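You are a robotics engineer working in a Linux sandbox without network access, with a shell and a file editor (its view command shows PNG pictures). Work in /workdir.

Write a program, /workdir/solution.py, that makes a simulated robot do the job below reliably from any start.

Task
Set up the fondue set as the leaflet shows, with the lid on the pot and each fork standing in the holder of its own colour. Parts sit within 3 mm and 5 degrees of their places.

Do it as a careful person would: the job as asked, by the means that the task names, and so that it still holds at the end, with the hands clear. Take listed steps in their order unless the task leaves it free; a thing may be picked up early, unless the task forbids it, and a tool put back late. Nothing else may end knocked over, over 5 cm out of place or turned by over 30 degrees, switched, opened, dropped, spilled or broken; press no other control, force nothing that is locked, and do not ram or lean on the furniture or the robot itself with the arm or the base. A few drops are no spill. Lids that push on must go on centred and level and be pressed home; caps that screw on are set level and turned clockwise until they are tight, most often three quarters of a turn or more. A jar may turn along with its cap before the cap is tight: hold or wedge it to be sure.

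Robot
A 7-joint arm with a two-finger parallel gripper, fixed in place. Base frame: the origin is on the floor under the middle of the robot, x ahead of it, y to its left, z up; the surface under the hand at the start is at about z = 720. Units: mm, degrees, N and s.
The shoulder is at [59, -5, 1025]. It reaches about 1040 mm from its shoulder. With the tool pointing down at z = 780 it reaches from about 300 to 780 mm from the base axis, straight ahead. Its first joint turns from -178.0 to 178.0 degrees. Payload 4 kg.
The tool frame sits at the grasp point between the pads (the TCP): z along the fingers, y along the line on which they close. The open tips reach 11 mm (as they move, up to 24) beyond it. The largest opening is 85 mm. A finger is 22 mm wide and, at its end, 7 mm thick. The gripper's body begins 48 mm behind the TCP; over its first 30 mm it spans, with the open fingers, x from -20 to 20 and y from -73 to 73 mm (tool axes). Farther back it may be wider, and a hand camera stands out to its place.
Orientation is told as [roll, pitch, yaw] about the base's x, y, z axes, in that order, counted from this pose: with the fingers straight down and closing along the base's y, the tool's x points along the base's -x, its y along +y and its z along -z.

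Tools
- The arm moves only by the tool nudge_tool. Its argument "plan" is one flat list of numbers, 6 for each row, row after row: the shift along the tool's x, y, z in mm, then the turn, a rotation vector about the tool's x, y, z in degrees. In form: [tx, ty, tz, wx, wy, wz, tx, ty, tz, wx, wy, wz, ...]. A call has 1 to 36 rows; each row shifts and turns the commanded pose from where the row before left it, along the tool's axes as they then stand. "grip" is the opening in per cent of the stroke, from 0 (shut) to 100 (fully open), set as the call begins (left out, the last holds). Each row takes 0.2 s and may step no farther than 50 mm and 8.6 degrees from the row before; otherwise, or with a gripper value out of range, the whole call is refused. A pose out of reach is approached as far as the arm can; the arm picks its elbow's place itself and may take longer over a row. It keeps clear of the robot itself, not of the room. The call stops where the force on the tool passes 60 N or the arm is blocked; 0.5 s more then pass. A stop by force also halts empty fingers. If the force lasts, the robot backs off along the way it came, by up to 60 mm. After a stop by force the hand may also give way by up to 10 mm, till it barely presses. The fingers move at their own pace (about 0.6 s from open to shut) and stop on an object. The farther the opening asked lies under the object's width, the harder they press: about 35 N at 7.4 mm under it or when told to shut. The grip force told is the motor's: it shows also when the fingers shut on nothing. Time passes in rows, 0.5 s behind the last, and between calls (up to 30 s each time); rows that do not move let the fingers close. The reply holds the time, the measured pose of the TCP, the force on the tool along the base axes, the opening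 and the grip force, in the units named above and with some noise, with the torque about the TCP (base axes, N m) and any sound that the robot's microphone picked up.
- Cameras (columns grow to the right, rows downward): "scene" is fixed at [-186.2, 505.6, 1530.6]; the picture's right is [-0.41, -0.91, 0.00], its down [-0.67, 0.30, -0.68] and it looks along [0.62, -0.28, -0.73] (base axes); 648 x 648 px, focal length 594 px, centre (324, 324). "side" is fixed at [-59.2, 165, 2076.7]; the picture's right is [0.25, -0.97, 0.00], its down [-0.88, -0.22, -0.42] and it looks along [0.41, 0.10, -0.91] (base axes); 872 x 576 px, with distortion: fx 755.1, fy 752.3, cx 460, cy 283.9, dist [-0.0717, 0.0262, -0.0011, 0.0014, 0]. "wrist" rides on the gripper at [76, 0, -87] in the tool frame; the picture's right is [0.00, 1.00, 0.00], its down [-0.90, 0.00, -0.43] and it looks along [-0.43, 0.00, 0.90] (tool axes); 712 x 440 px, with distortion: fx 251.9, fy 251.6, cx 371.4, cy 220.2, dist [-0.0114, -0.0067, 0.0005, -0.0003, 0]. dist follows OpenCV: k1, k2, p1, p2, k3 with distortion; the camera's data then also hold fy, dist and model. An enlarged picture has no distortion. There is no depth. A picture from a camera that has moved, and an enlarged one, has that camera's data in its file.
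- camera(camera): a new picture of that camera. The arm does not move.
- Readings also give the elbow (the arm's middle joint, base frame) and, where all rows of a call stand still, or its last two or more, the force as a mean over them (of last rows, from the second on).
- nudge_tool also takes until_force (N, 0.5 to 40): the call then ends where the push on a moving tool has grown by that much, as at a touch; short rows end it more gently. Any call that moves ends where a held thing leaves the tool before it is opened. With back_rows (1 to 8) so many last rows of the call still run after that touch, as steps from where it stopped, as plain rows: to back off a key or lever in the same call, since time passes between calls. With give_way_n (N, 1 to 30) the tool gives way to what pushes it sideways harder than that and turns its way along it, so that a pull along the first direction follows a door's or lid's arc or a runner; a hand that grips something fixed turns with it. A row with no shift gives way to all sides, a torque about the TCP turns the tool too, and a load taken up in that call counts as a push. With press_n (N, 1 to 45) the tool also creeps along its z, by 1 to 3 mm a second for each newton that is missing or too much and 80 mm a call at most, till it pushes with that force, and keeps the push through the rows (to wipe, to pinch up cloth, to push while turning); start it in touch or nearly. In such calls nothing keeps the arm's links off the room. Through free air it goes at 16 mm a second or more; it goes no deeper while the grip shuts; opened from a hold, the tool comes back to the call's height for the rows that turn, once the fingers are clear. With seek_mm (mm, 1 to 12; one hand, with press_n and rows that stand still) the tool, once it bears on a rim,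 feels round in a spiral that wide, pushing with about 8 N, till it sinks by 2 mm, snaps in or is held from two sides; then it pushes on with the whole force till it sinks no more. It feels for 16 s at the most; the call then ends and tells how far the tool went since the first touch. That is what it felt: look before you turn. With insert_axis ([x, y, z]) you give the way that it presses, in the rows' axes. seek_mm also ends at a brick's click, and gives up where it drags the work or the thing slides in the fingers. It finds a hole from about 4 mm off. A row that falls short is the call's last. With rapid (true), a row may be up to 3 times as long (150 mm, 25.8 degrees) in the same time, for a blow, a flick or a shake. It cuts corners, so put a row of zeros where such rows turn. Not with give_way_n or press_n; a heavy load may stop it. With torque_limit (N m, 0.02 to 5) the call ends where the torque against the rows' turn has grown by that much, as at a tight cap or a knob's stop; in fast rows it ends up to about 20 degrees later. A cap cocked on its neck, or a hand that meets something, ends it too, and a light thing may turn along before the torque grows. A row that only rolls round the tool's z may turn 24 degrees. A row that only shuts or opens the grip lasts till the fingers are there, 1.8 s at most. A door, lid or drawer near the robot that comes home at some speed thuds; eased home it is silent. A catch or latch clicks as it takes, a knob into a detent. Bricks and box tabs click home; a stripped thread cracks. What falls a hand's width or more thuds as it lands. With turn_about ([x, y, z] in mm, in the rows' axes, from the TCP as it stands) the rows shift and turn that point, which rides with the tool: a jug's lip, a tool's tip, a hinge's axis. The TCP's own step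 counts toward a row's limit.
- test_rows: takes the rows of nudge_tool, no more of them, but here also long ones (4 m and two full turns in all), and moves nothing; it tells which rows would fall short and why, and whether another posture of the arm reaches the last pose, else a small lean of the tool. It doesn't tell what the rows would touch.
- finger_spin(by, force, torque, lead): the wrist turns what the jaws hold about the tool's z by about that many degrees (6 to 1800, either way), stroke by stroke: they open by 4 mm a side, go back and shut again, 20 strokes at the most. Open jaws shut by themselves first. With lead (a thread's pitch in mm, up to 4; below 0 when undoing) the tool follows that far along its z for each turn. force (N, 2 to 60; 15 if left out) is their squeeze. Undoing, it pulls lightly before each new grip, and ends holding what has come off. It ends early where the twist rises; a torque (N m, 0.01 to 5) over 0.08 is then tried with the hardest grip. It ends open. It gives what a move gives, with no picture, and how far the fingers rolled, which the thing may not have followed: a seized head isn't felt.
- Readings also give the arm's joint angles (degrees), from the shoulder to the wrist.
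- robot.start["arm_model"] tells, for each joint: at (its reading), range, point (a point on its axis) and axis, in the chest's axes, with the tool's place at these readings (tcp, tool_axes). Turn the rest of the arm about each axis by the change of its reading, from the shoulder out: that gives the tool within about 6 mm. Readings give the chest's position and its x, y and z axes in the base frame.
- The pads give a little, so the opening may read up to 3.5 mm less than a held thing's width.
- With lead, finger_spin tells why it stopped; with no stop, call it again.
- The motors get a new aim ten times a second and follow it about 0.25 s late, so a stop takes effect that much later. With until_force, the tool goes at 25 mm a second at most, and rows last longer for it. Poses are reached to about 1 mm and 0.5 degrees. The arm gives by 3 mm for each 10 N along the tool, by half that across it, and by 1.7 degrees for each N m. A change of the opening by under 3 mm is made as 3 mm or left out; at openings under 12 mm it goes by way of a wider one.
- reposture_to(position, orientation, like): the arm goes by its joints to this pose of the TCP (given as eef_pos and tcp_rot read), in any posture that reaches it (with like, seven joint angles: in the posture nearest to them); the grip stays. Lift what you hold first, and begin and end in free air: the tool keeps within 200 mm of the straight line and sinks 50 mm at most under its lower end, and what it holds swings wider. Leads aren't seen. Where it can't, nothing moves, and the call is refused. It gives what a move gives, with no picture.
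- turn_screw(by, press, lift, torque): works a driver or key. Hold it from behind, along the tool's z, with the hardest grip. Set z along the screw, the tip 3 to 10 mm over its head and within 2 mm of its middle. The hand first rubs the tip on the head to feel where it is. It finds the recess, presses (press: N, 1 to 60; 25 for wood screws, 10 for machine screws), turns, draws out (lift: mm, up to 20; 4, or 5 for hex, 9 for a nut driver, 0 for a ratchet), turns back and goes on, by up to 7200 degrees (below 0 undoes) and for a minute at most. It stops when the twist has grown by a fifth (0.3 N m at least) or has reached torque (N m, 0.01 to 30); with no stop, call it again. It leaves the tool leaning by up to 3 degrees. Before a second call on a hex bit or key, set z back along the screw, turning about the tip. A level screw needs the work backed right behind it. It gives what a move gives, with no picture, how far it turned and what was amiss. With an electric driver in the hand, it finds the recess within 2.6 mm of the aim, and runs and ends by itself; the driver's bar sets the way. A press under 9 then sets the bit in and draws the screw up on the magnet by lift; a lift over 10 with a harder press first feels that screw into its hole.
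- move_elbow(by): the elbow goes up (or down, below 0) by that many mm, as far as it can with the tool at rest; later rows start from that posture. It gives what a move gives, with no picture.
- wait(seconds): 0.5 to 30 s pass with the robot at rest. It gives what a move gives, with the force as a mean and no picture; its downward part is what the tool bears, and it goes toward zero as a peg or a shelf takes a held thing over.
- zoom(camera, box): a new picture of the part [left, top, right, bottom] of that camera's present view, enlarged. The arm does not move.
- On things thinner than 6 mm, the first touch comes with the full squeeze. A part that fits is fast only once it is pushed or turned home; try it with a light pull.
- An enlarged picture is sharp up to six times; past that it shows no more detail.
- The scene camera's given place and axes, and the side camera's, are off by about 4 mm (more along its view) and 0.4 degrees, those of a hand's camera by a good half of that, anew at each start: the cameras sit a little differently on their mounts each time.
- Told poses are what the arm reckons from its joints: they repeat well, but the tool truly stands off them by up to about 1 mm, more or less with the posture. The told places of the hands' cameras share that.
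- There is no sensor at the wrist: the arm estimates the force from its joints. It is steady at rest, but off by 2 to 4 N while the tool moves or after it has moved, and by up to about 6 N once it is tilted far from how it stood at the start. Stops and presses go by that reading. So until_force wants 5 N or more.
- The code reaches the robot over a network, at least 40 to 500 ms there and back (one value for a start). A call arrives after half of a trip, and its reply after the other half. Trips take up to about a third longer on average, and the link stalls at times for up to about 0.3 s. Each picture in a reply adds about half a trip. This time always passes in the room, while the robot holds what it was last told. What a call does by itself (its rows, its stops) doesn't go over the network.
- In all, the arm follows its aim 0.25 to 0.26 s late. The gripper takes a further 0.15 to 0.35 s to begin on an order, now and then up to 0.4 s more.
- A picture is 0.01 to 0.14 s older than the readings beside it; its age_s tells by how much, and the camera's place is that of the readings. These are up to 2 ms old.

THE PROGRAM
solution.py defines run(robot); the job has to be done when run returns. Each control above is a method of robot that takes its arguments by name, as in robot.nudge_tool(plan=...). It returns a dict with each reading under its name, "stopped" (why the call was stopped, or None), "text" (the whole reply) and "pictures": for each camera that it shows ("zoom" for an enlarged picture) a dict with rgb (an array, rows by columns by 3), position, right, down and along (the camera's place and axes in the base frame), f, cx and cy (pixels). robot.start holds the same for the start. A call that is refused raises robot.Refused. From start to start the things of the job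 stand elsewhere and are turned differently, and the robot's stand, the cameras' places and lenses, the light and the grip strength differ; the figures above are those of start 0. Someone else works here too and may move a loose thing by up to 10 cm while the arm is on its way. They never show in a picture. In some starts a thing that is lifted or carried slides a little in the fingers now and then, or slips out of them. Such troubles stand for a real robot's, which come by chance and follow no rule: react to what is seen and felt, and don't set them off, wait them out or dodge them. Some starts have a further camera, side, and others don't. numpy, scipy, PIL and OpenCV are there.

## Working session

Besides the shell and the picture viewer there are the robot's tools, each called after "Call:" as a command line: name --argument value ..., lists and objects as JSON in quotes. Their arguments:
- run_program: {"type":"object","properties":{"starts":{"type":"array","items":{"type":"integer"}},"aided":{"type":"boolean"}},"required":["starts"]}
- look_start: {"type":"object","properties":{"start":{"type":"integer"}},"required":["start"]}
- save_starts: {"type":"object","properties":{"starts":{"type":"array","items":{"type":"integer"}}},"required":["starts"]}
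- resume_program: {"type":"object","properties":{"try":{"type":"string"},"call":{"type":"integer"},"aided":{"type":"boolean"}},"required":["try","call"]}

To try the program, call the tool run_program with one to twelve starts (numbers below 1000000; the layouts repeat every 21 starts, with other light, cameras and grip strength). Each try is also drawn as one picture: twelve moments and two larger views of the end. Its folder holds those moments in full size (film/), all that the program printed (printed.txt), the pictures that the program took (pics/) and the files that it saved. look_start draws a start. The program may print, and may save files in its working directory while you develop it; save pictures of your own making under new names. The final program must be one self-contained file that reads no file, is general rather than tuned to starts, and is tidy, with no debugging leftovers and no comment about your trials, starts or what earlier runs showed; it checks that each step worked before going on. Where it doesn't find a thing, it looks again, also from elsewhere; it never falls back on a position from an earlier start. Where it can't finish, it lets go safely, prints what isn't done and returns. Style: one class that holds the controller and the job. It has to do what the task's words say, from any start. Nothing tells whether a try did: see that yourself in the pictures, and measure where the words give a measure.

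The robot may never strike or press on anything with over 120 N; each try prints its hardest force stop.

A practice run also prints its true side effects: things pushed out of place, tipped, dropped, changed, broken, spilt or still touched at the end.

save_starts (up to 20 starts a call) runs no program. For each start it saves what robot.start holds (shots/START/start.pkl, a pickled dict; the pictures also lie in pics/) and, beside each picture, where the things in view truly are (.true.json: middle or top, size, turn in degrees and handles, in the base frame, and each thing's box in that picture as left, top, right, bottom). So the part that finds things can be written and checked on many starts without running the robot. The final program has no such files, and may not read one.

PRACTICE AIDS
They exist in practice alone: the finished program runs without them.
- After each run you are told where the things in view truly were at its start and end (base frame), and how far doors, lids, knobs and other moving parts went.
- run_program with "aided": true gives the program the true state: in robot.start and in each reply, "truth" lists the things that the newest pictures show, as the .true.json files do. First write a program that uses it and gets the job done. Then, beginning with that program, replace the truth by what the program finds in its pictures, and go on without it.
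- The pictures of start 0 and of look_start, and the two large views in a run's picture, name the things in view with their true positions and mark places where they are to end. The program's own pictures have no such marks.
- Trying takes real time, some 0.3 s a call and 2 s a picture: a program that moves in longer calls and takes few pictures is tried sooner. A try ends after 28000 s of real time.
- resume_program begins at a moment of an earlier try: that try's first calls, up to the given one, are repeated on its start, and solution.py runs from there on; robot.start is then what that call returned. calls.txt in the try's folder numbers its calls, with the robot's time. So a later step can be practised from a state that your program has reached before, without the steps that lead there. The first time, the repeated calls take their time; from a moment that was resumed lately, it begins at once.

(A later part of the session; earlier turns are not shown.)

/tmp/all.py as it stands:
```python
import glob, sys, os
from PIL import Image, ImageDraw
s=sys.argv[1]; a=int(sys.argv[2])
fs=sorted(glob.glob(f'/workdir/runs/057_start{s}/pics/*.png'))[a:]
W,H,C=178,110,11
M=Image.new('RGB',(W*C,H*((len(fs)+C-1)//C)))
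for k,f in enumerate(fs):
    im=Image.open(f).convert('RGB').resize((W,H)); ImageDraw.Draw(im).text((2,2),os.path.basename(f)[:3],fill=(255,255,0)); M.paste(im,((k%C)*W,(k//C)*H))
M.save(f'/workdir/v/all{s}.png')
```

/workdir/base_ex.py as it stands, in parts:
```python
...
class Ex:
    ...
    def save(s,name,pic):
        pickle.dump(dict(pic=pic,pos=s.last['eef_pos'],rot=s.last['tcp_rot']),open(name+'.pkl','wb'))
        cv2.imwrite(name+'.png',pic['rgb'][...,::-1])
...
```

View /workdir/v/ends57b.png

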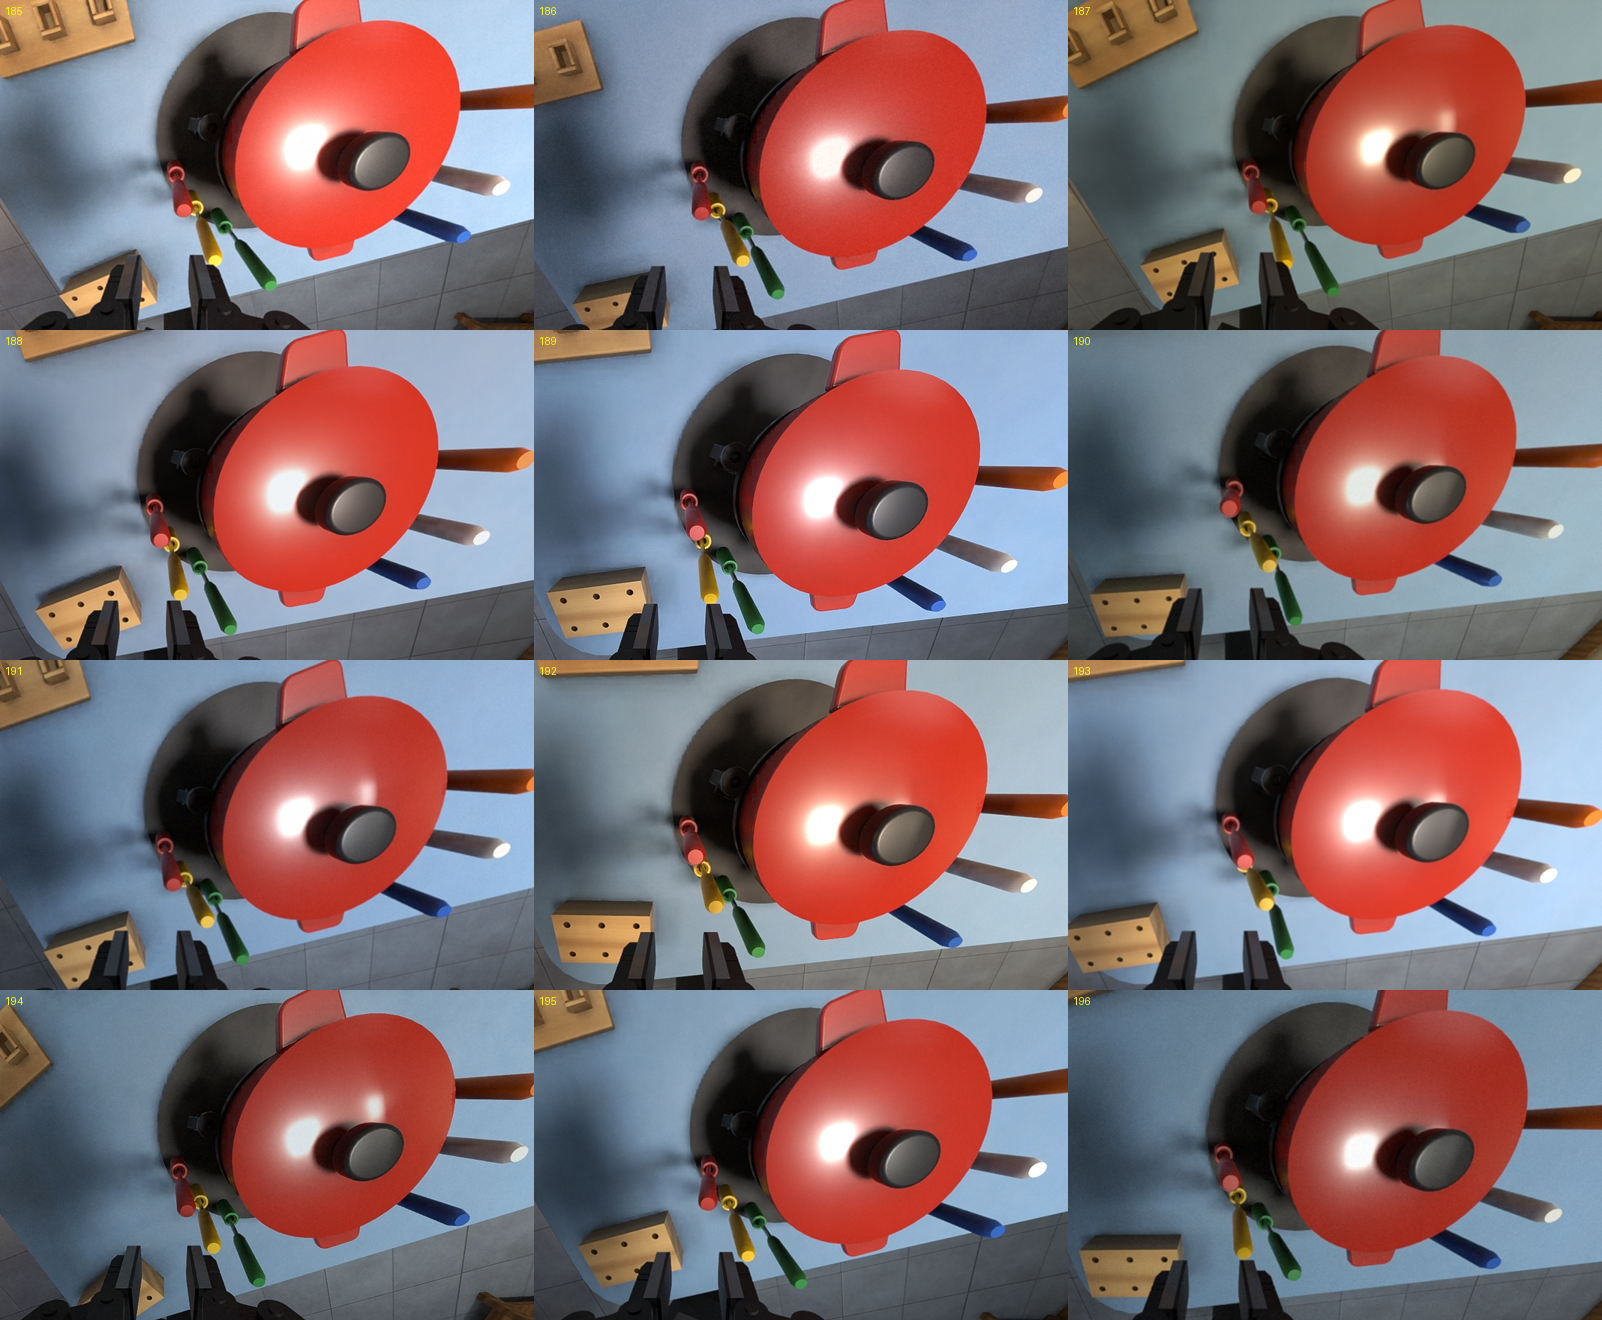

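View /workdir/v/all185.png

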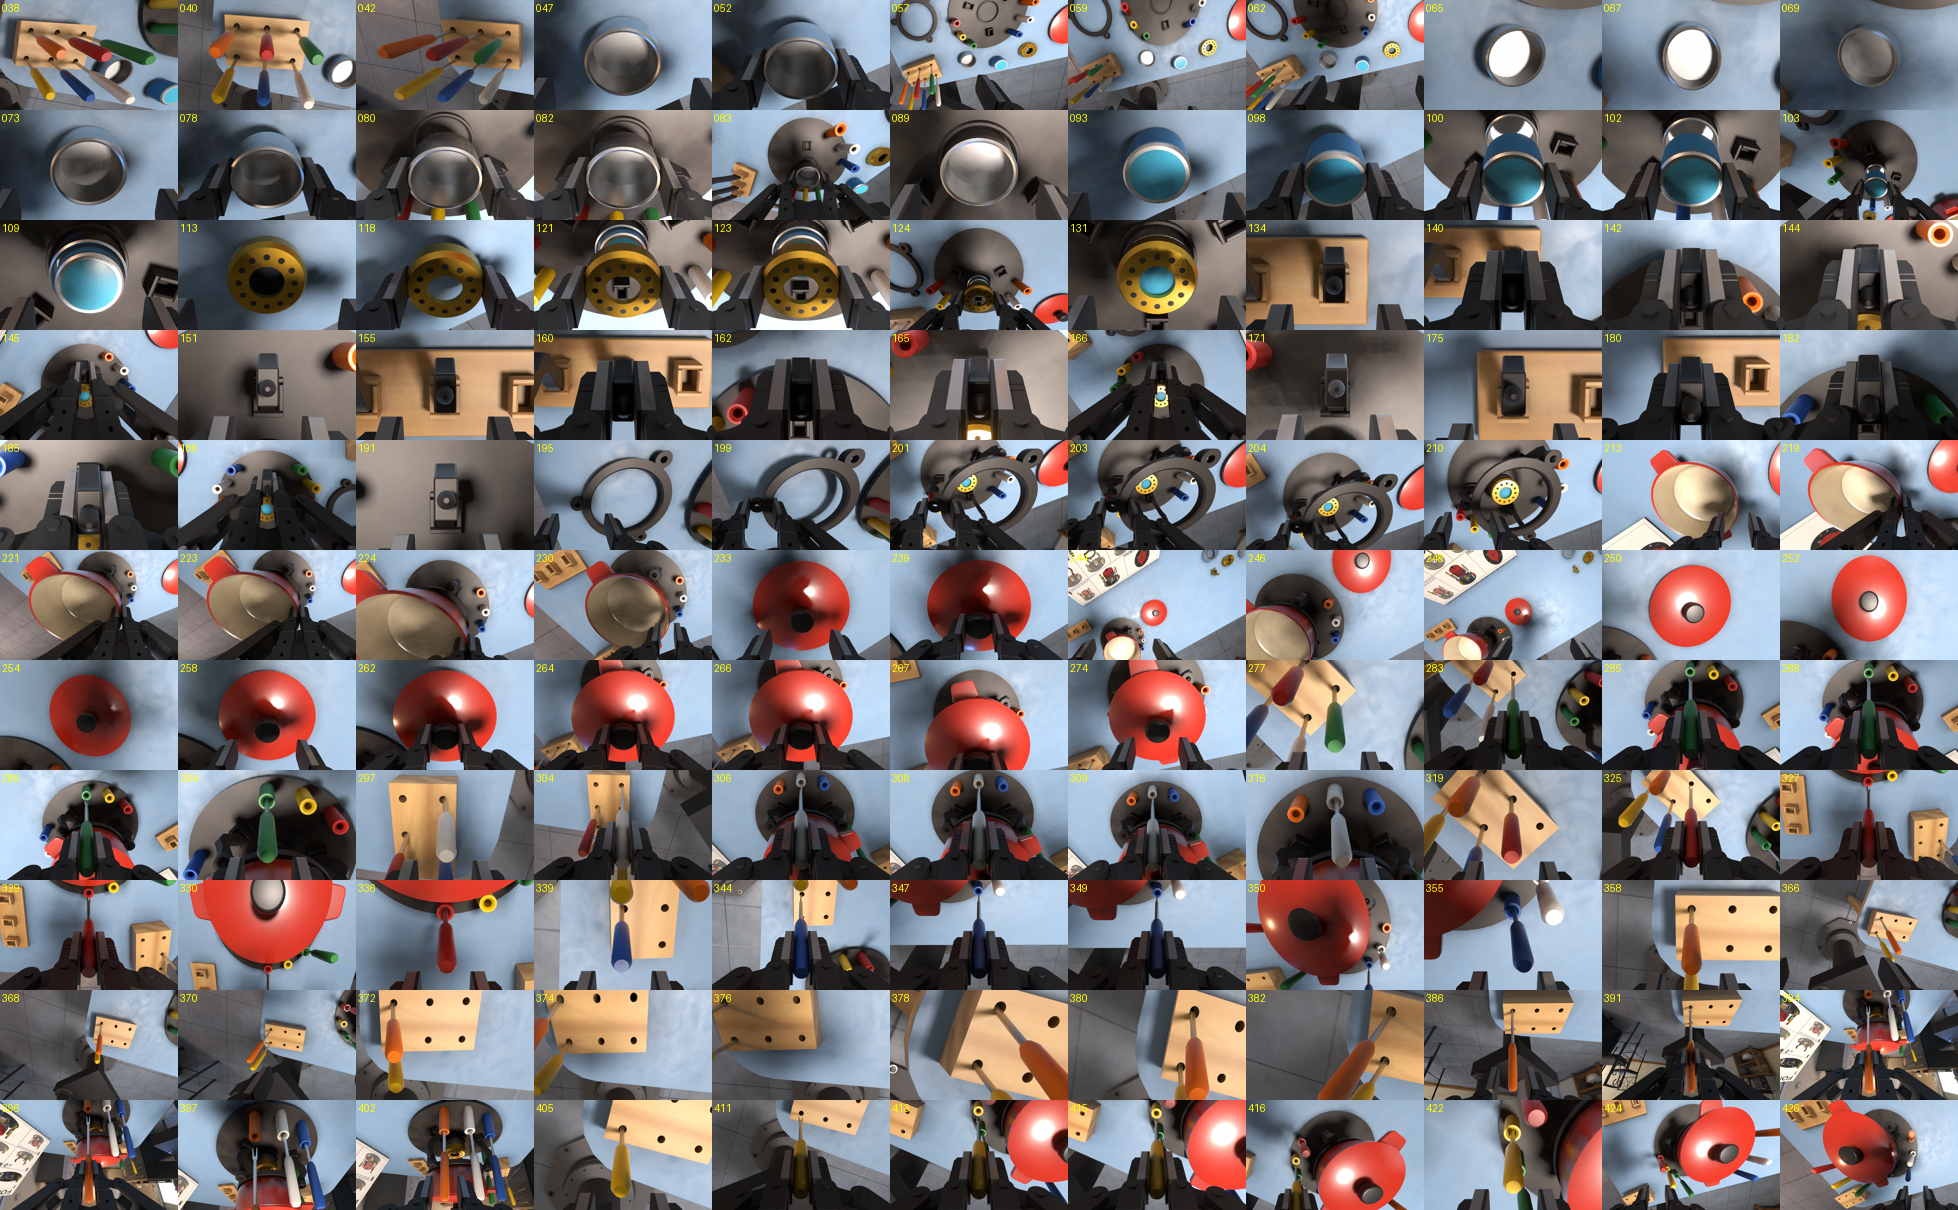

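View /workdir/v/all196.png

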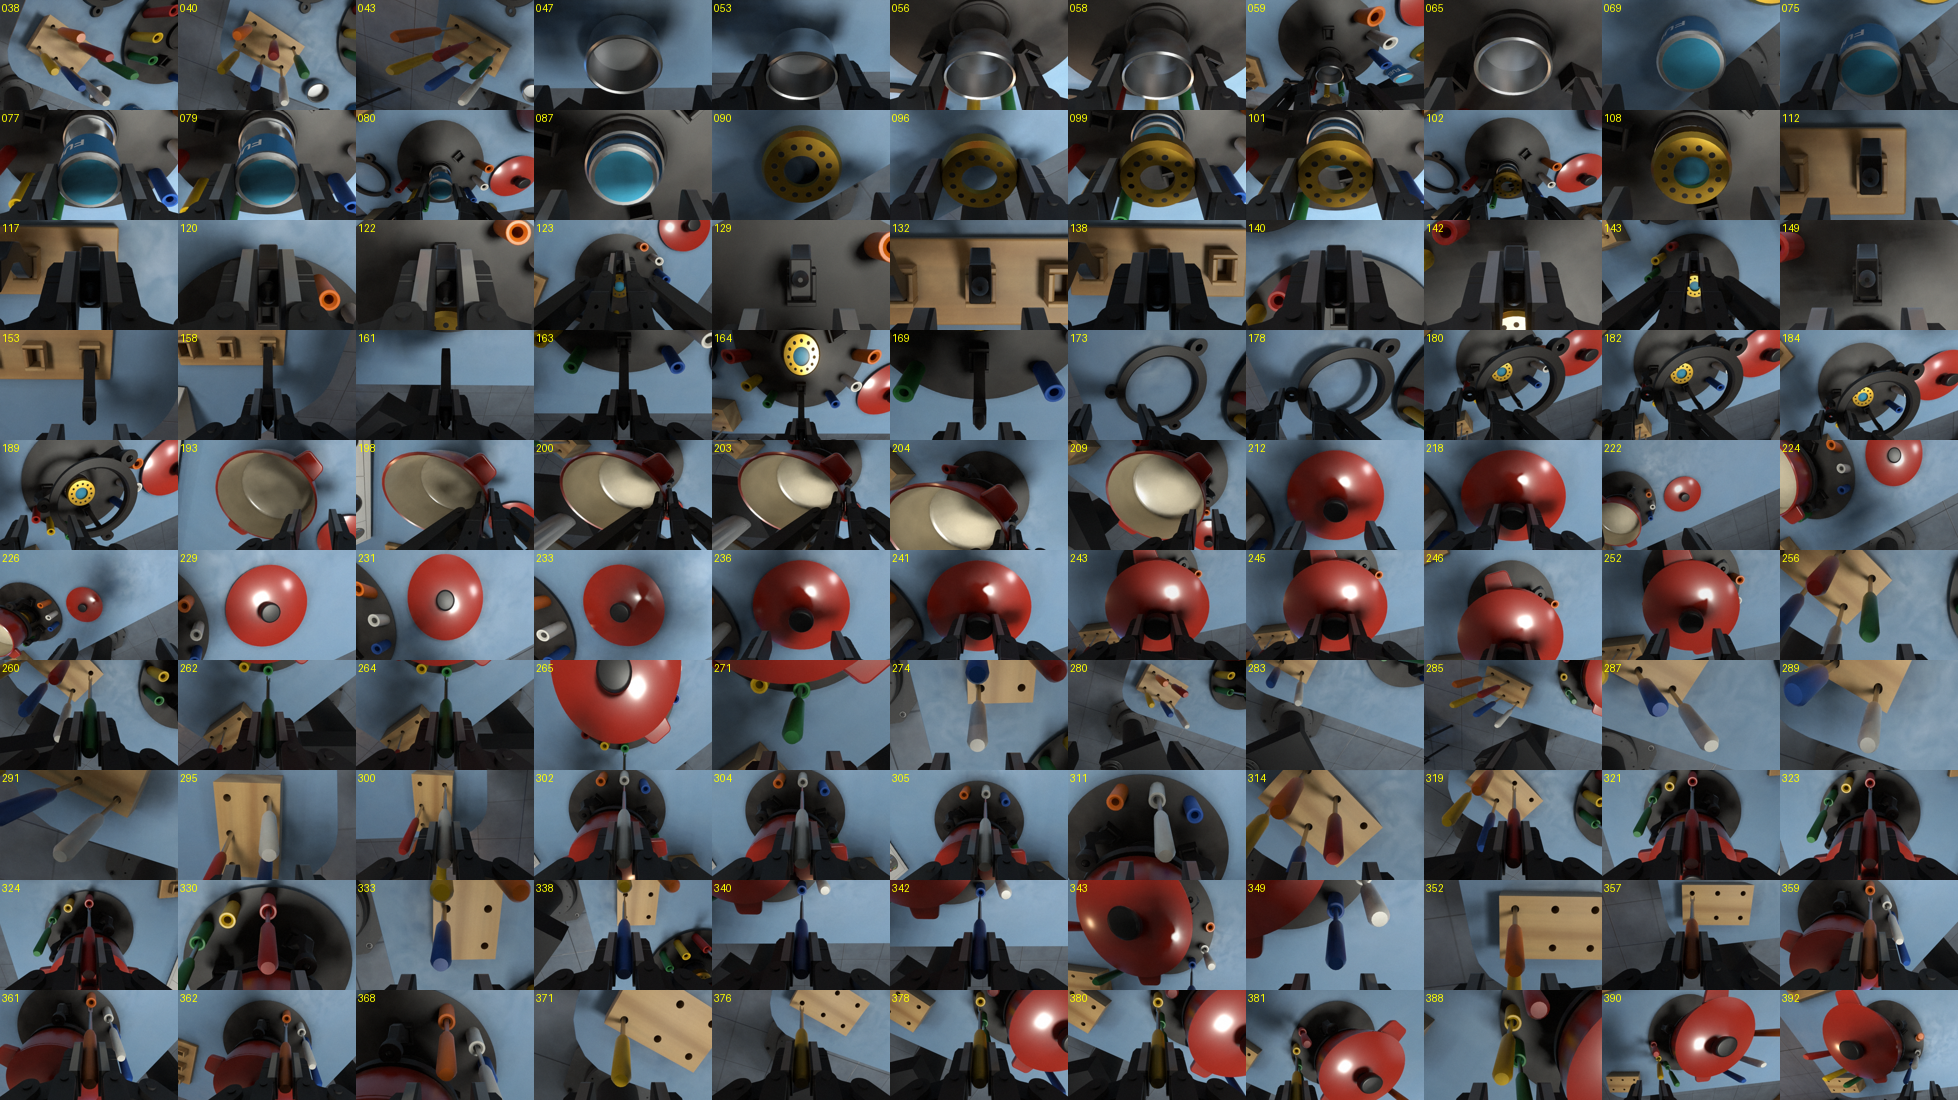

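```bash
cd /workdir && for s in 186 188 189 190 191 193 195; do python3 /tmp/all.py $s 16; done; python3 - <<'E'
from PIL import Image
for name,ss in (('A',(186,188)),('B',(189,191)),('C',(195,190)),('D',(193,))):
    ims=[Image.open(f'/workdir/v/all{s}.png') for s in ss]
    M=Image.new('RGB',(ims[0].width,sum(i.height+20 for i in ims)),(255,255,255)); y=0
    for i in ims: M.paste(i,(0,y)); y+=i.height+20
    M=M.resize((int(M.width*0.8),int(M.height*0.8))); M.save(f'/workdir/v/pair{name}.png')
E
```

```text
(no output)
```

View /workdir/v/pairA.png

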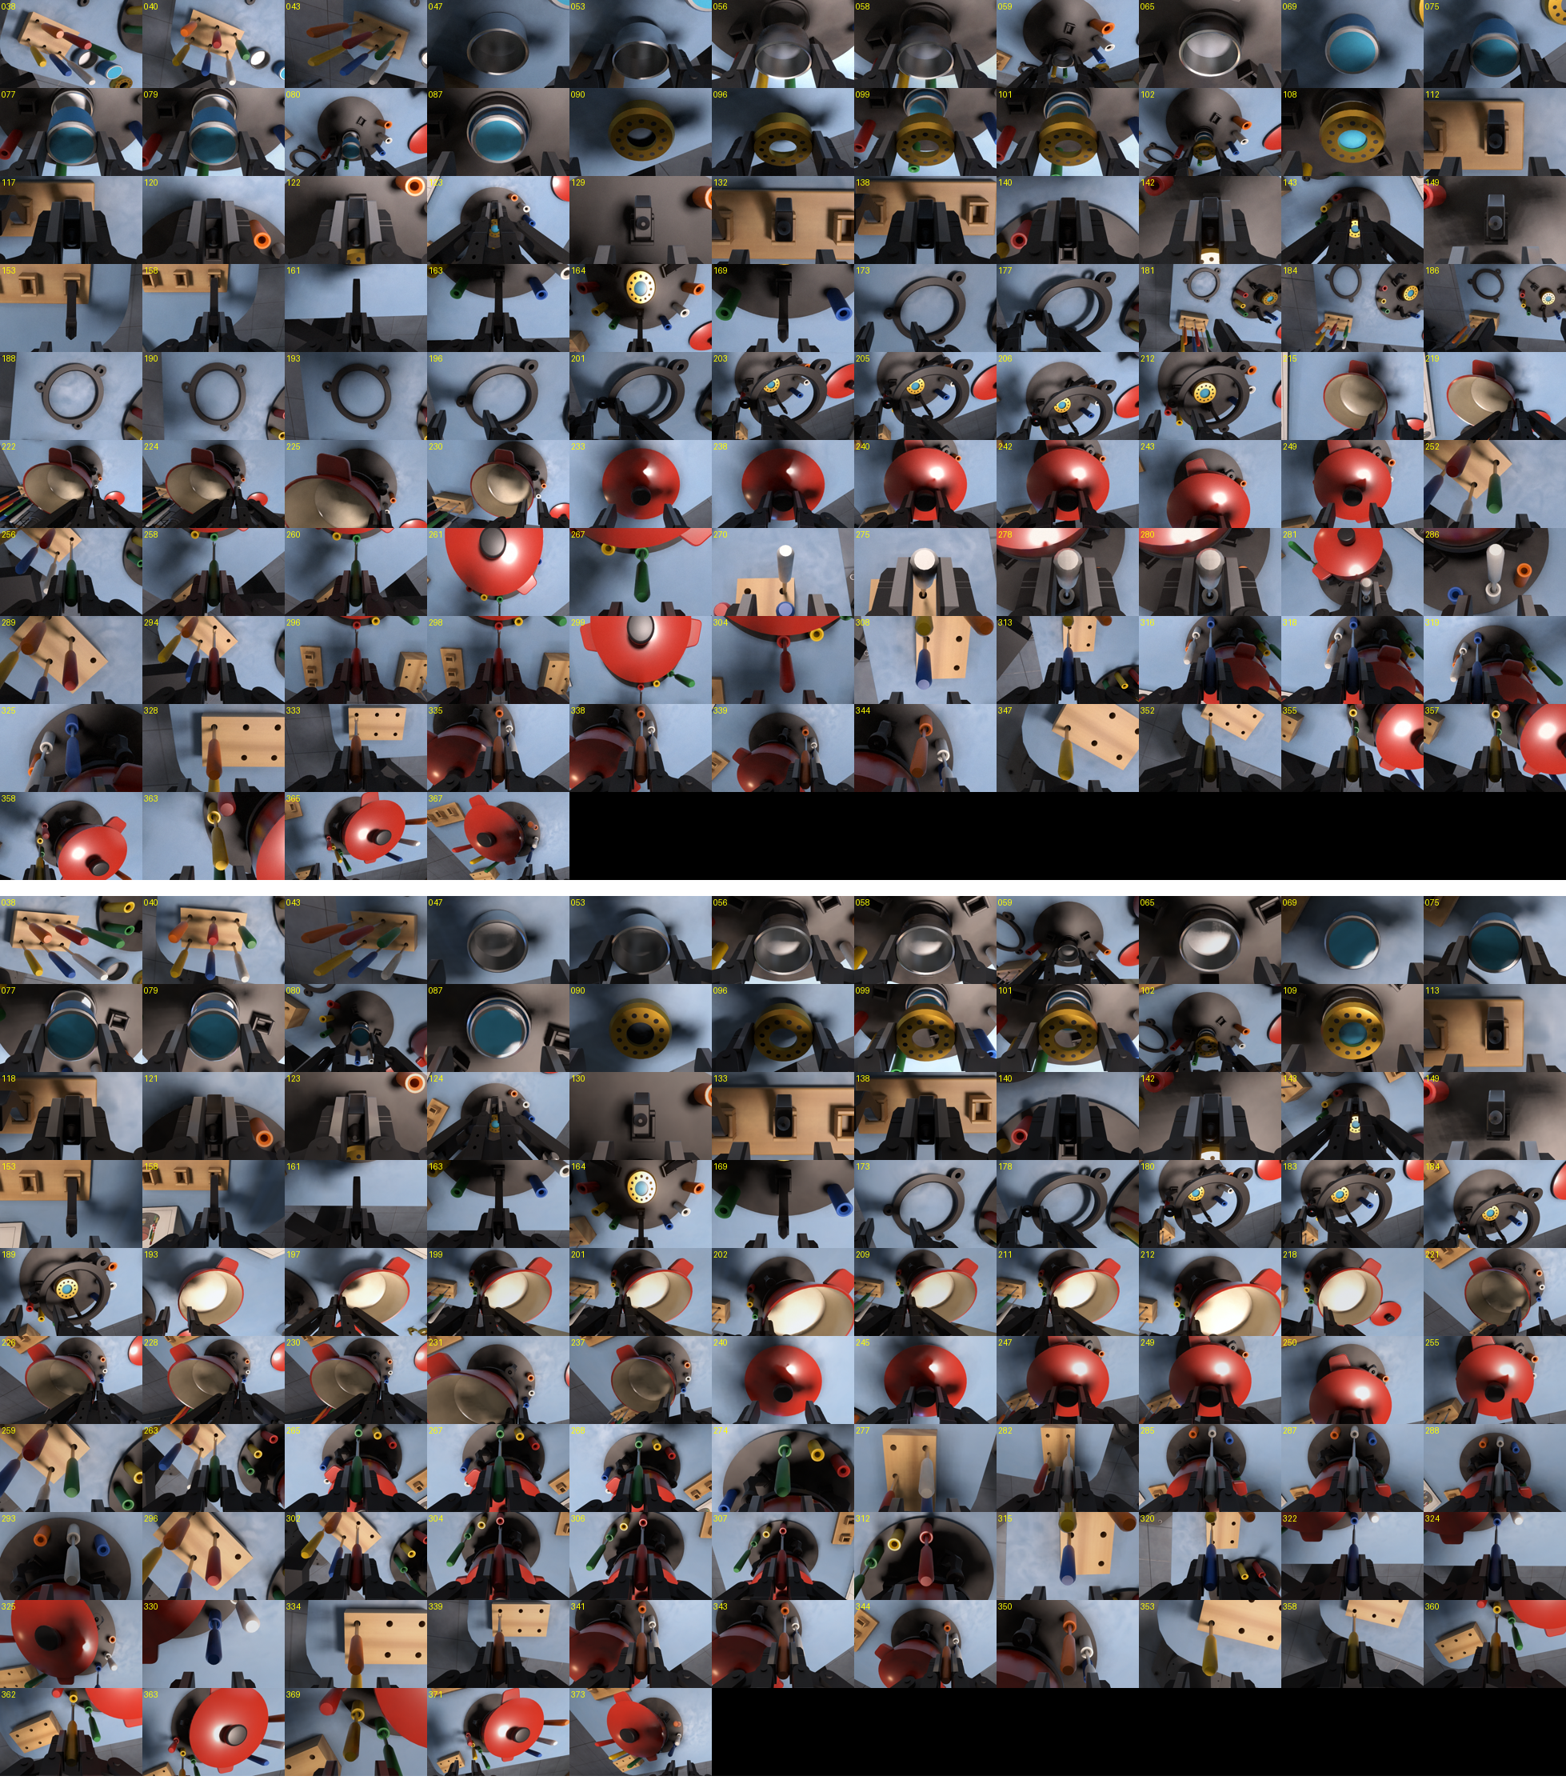

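View /workdir/v/pairB.png

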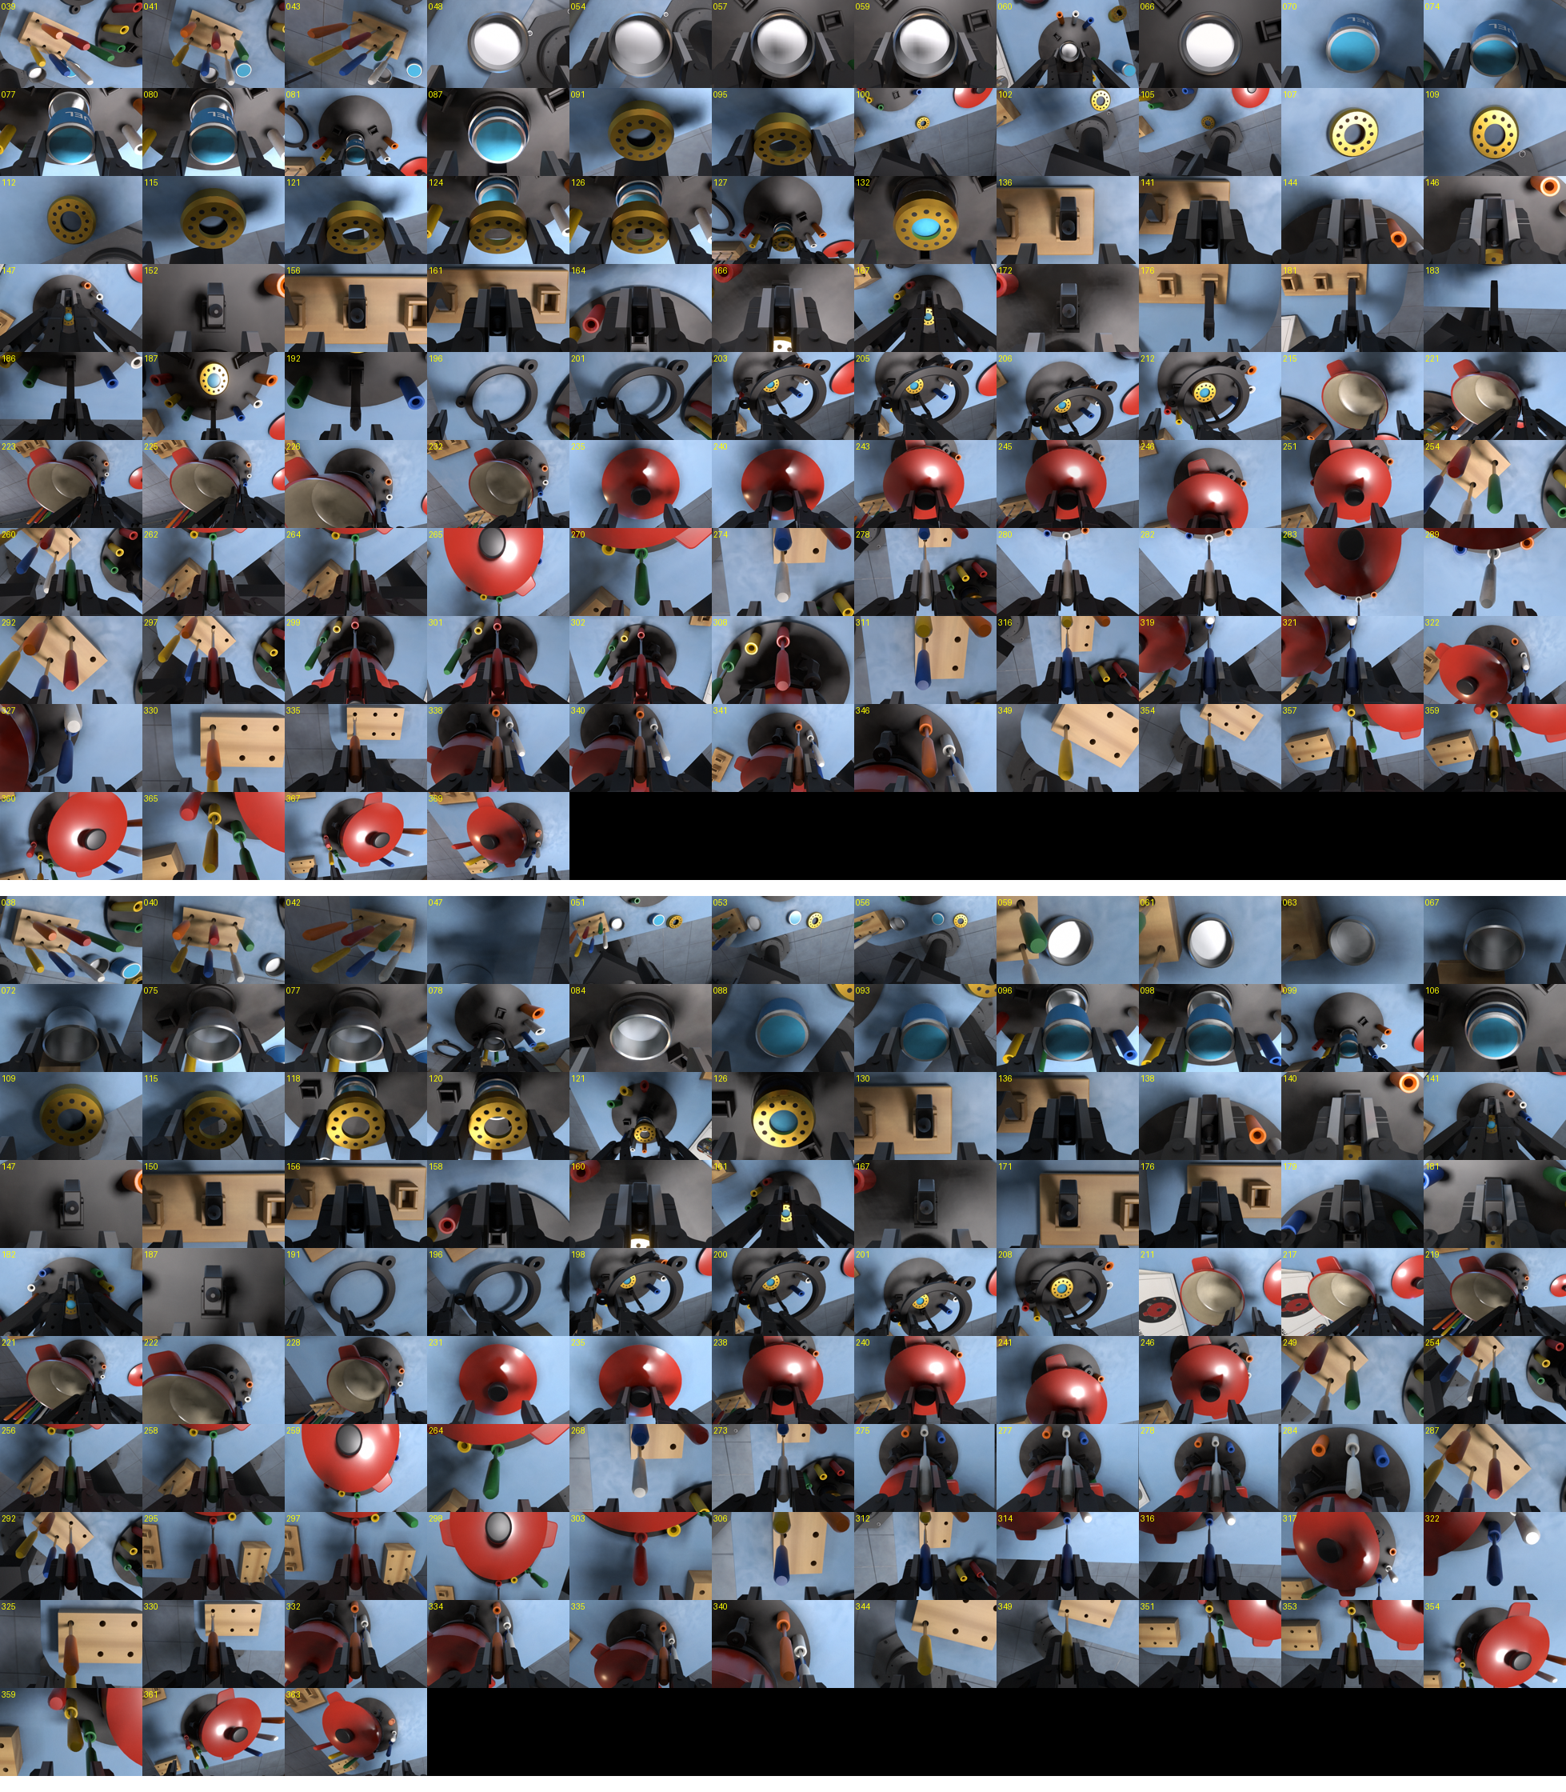

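View /workdir/v/pairC.png

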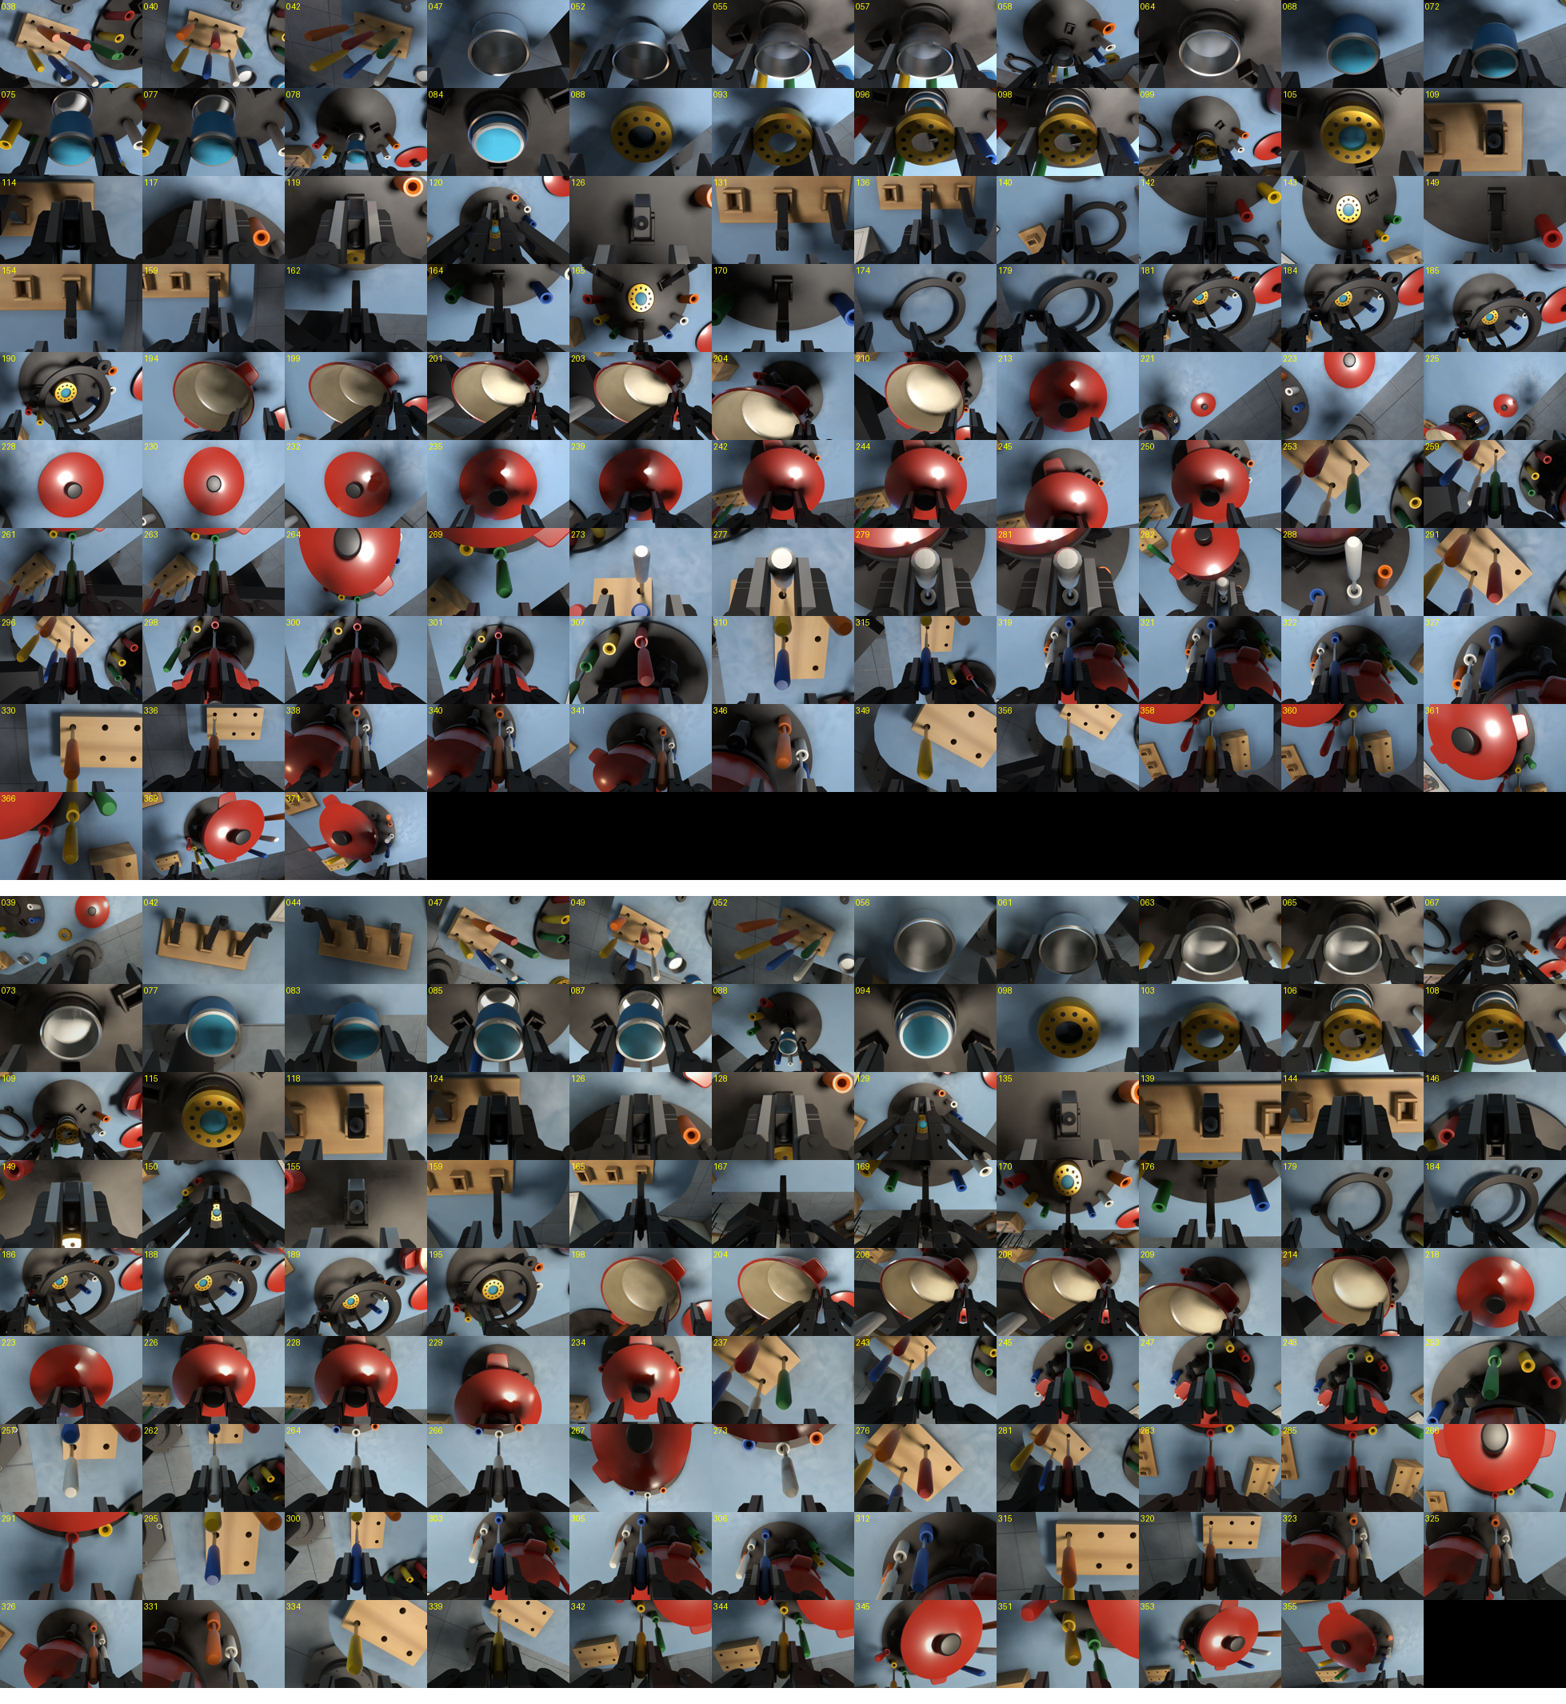

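View /workdir/v/pairD.png

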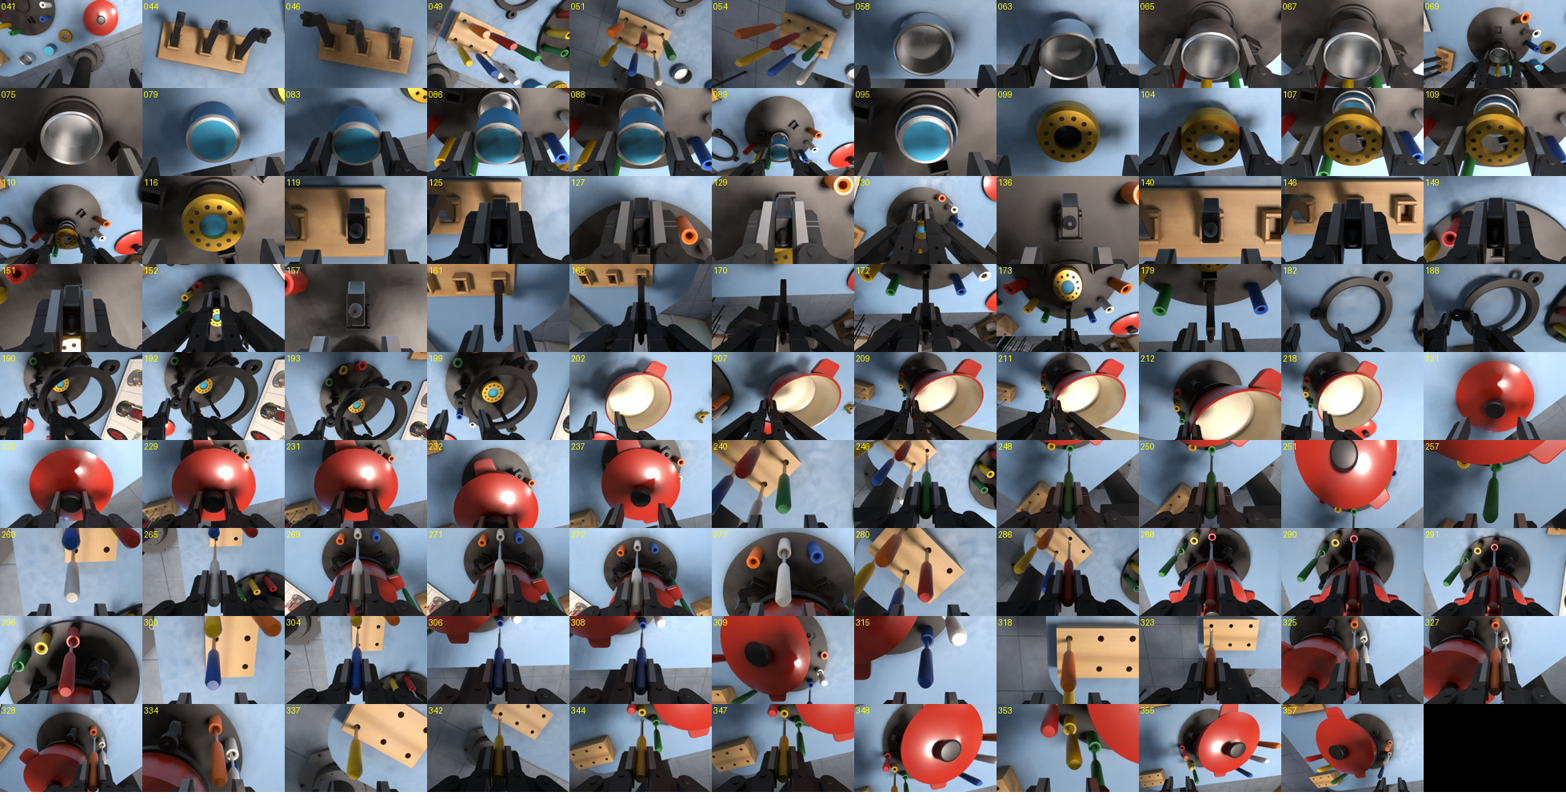

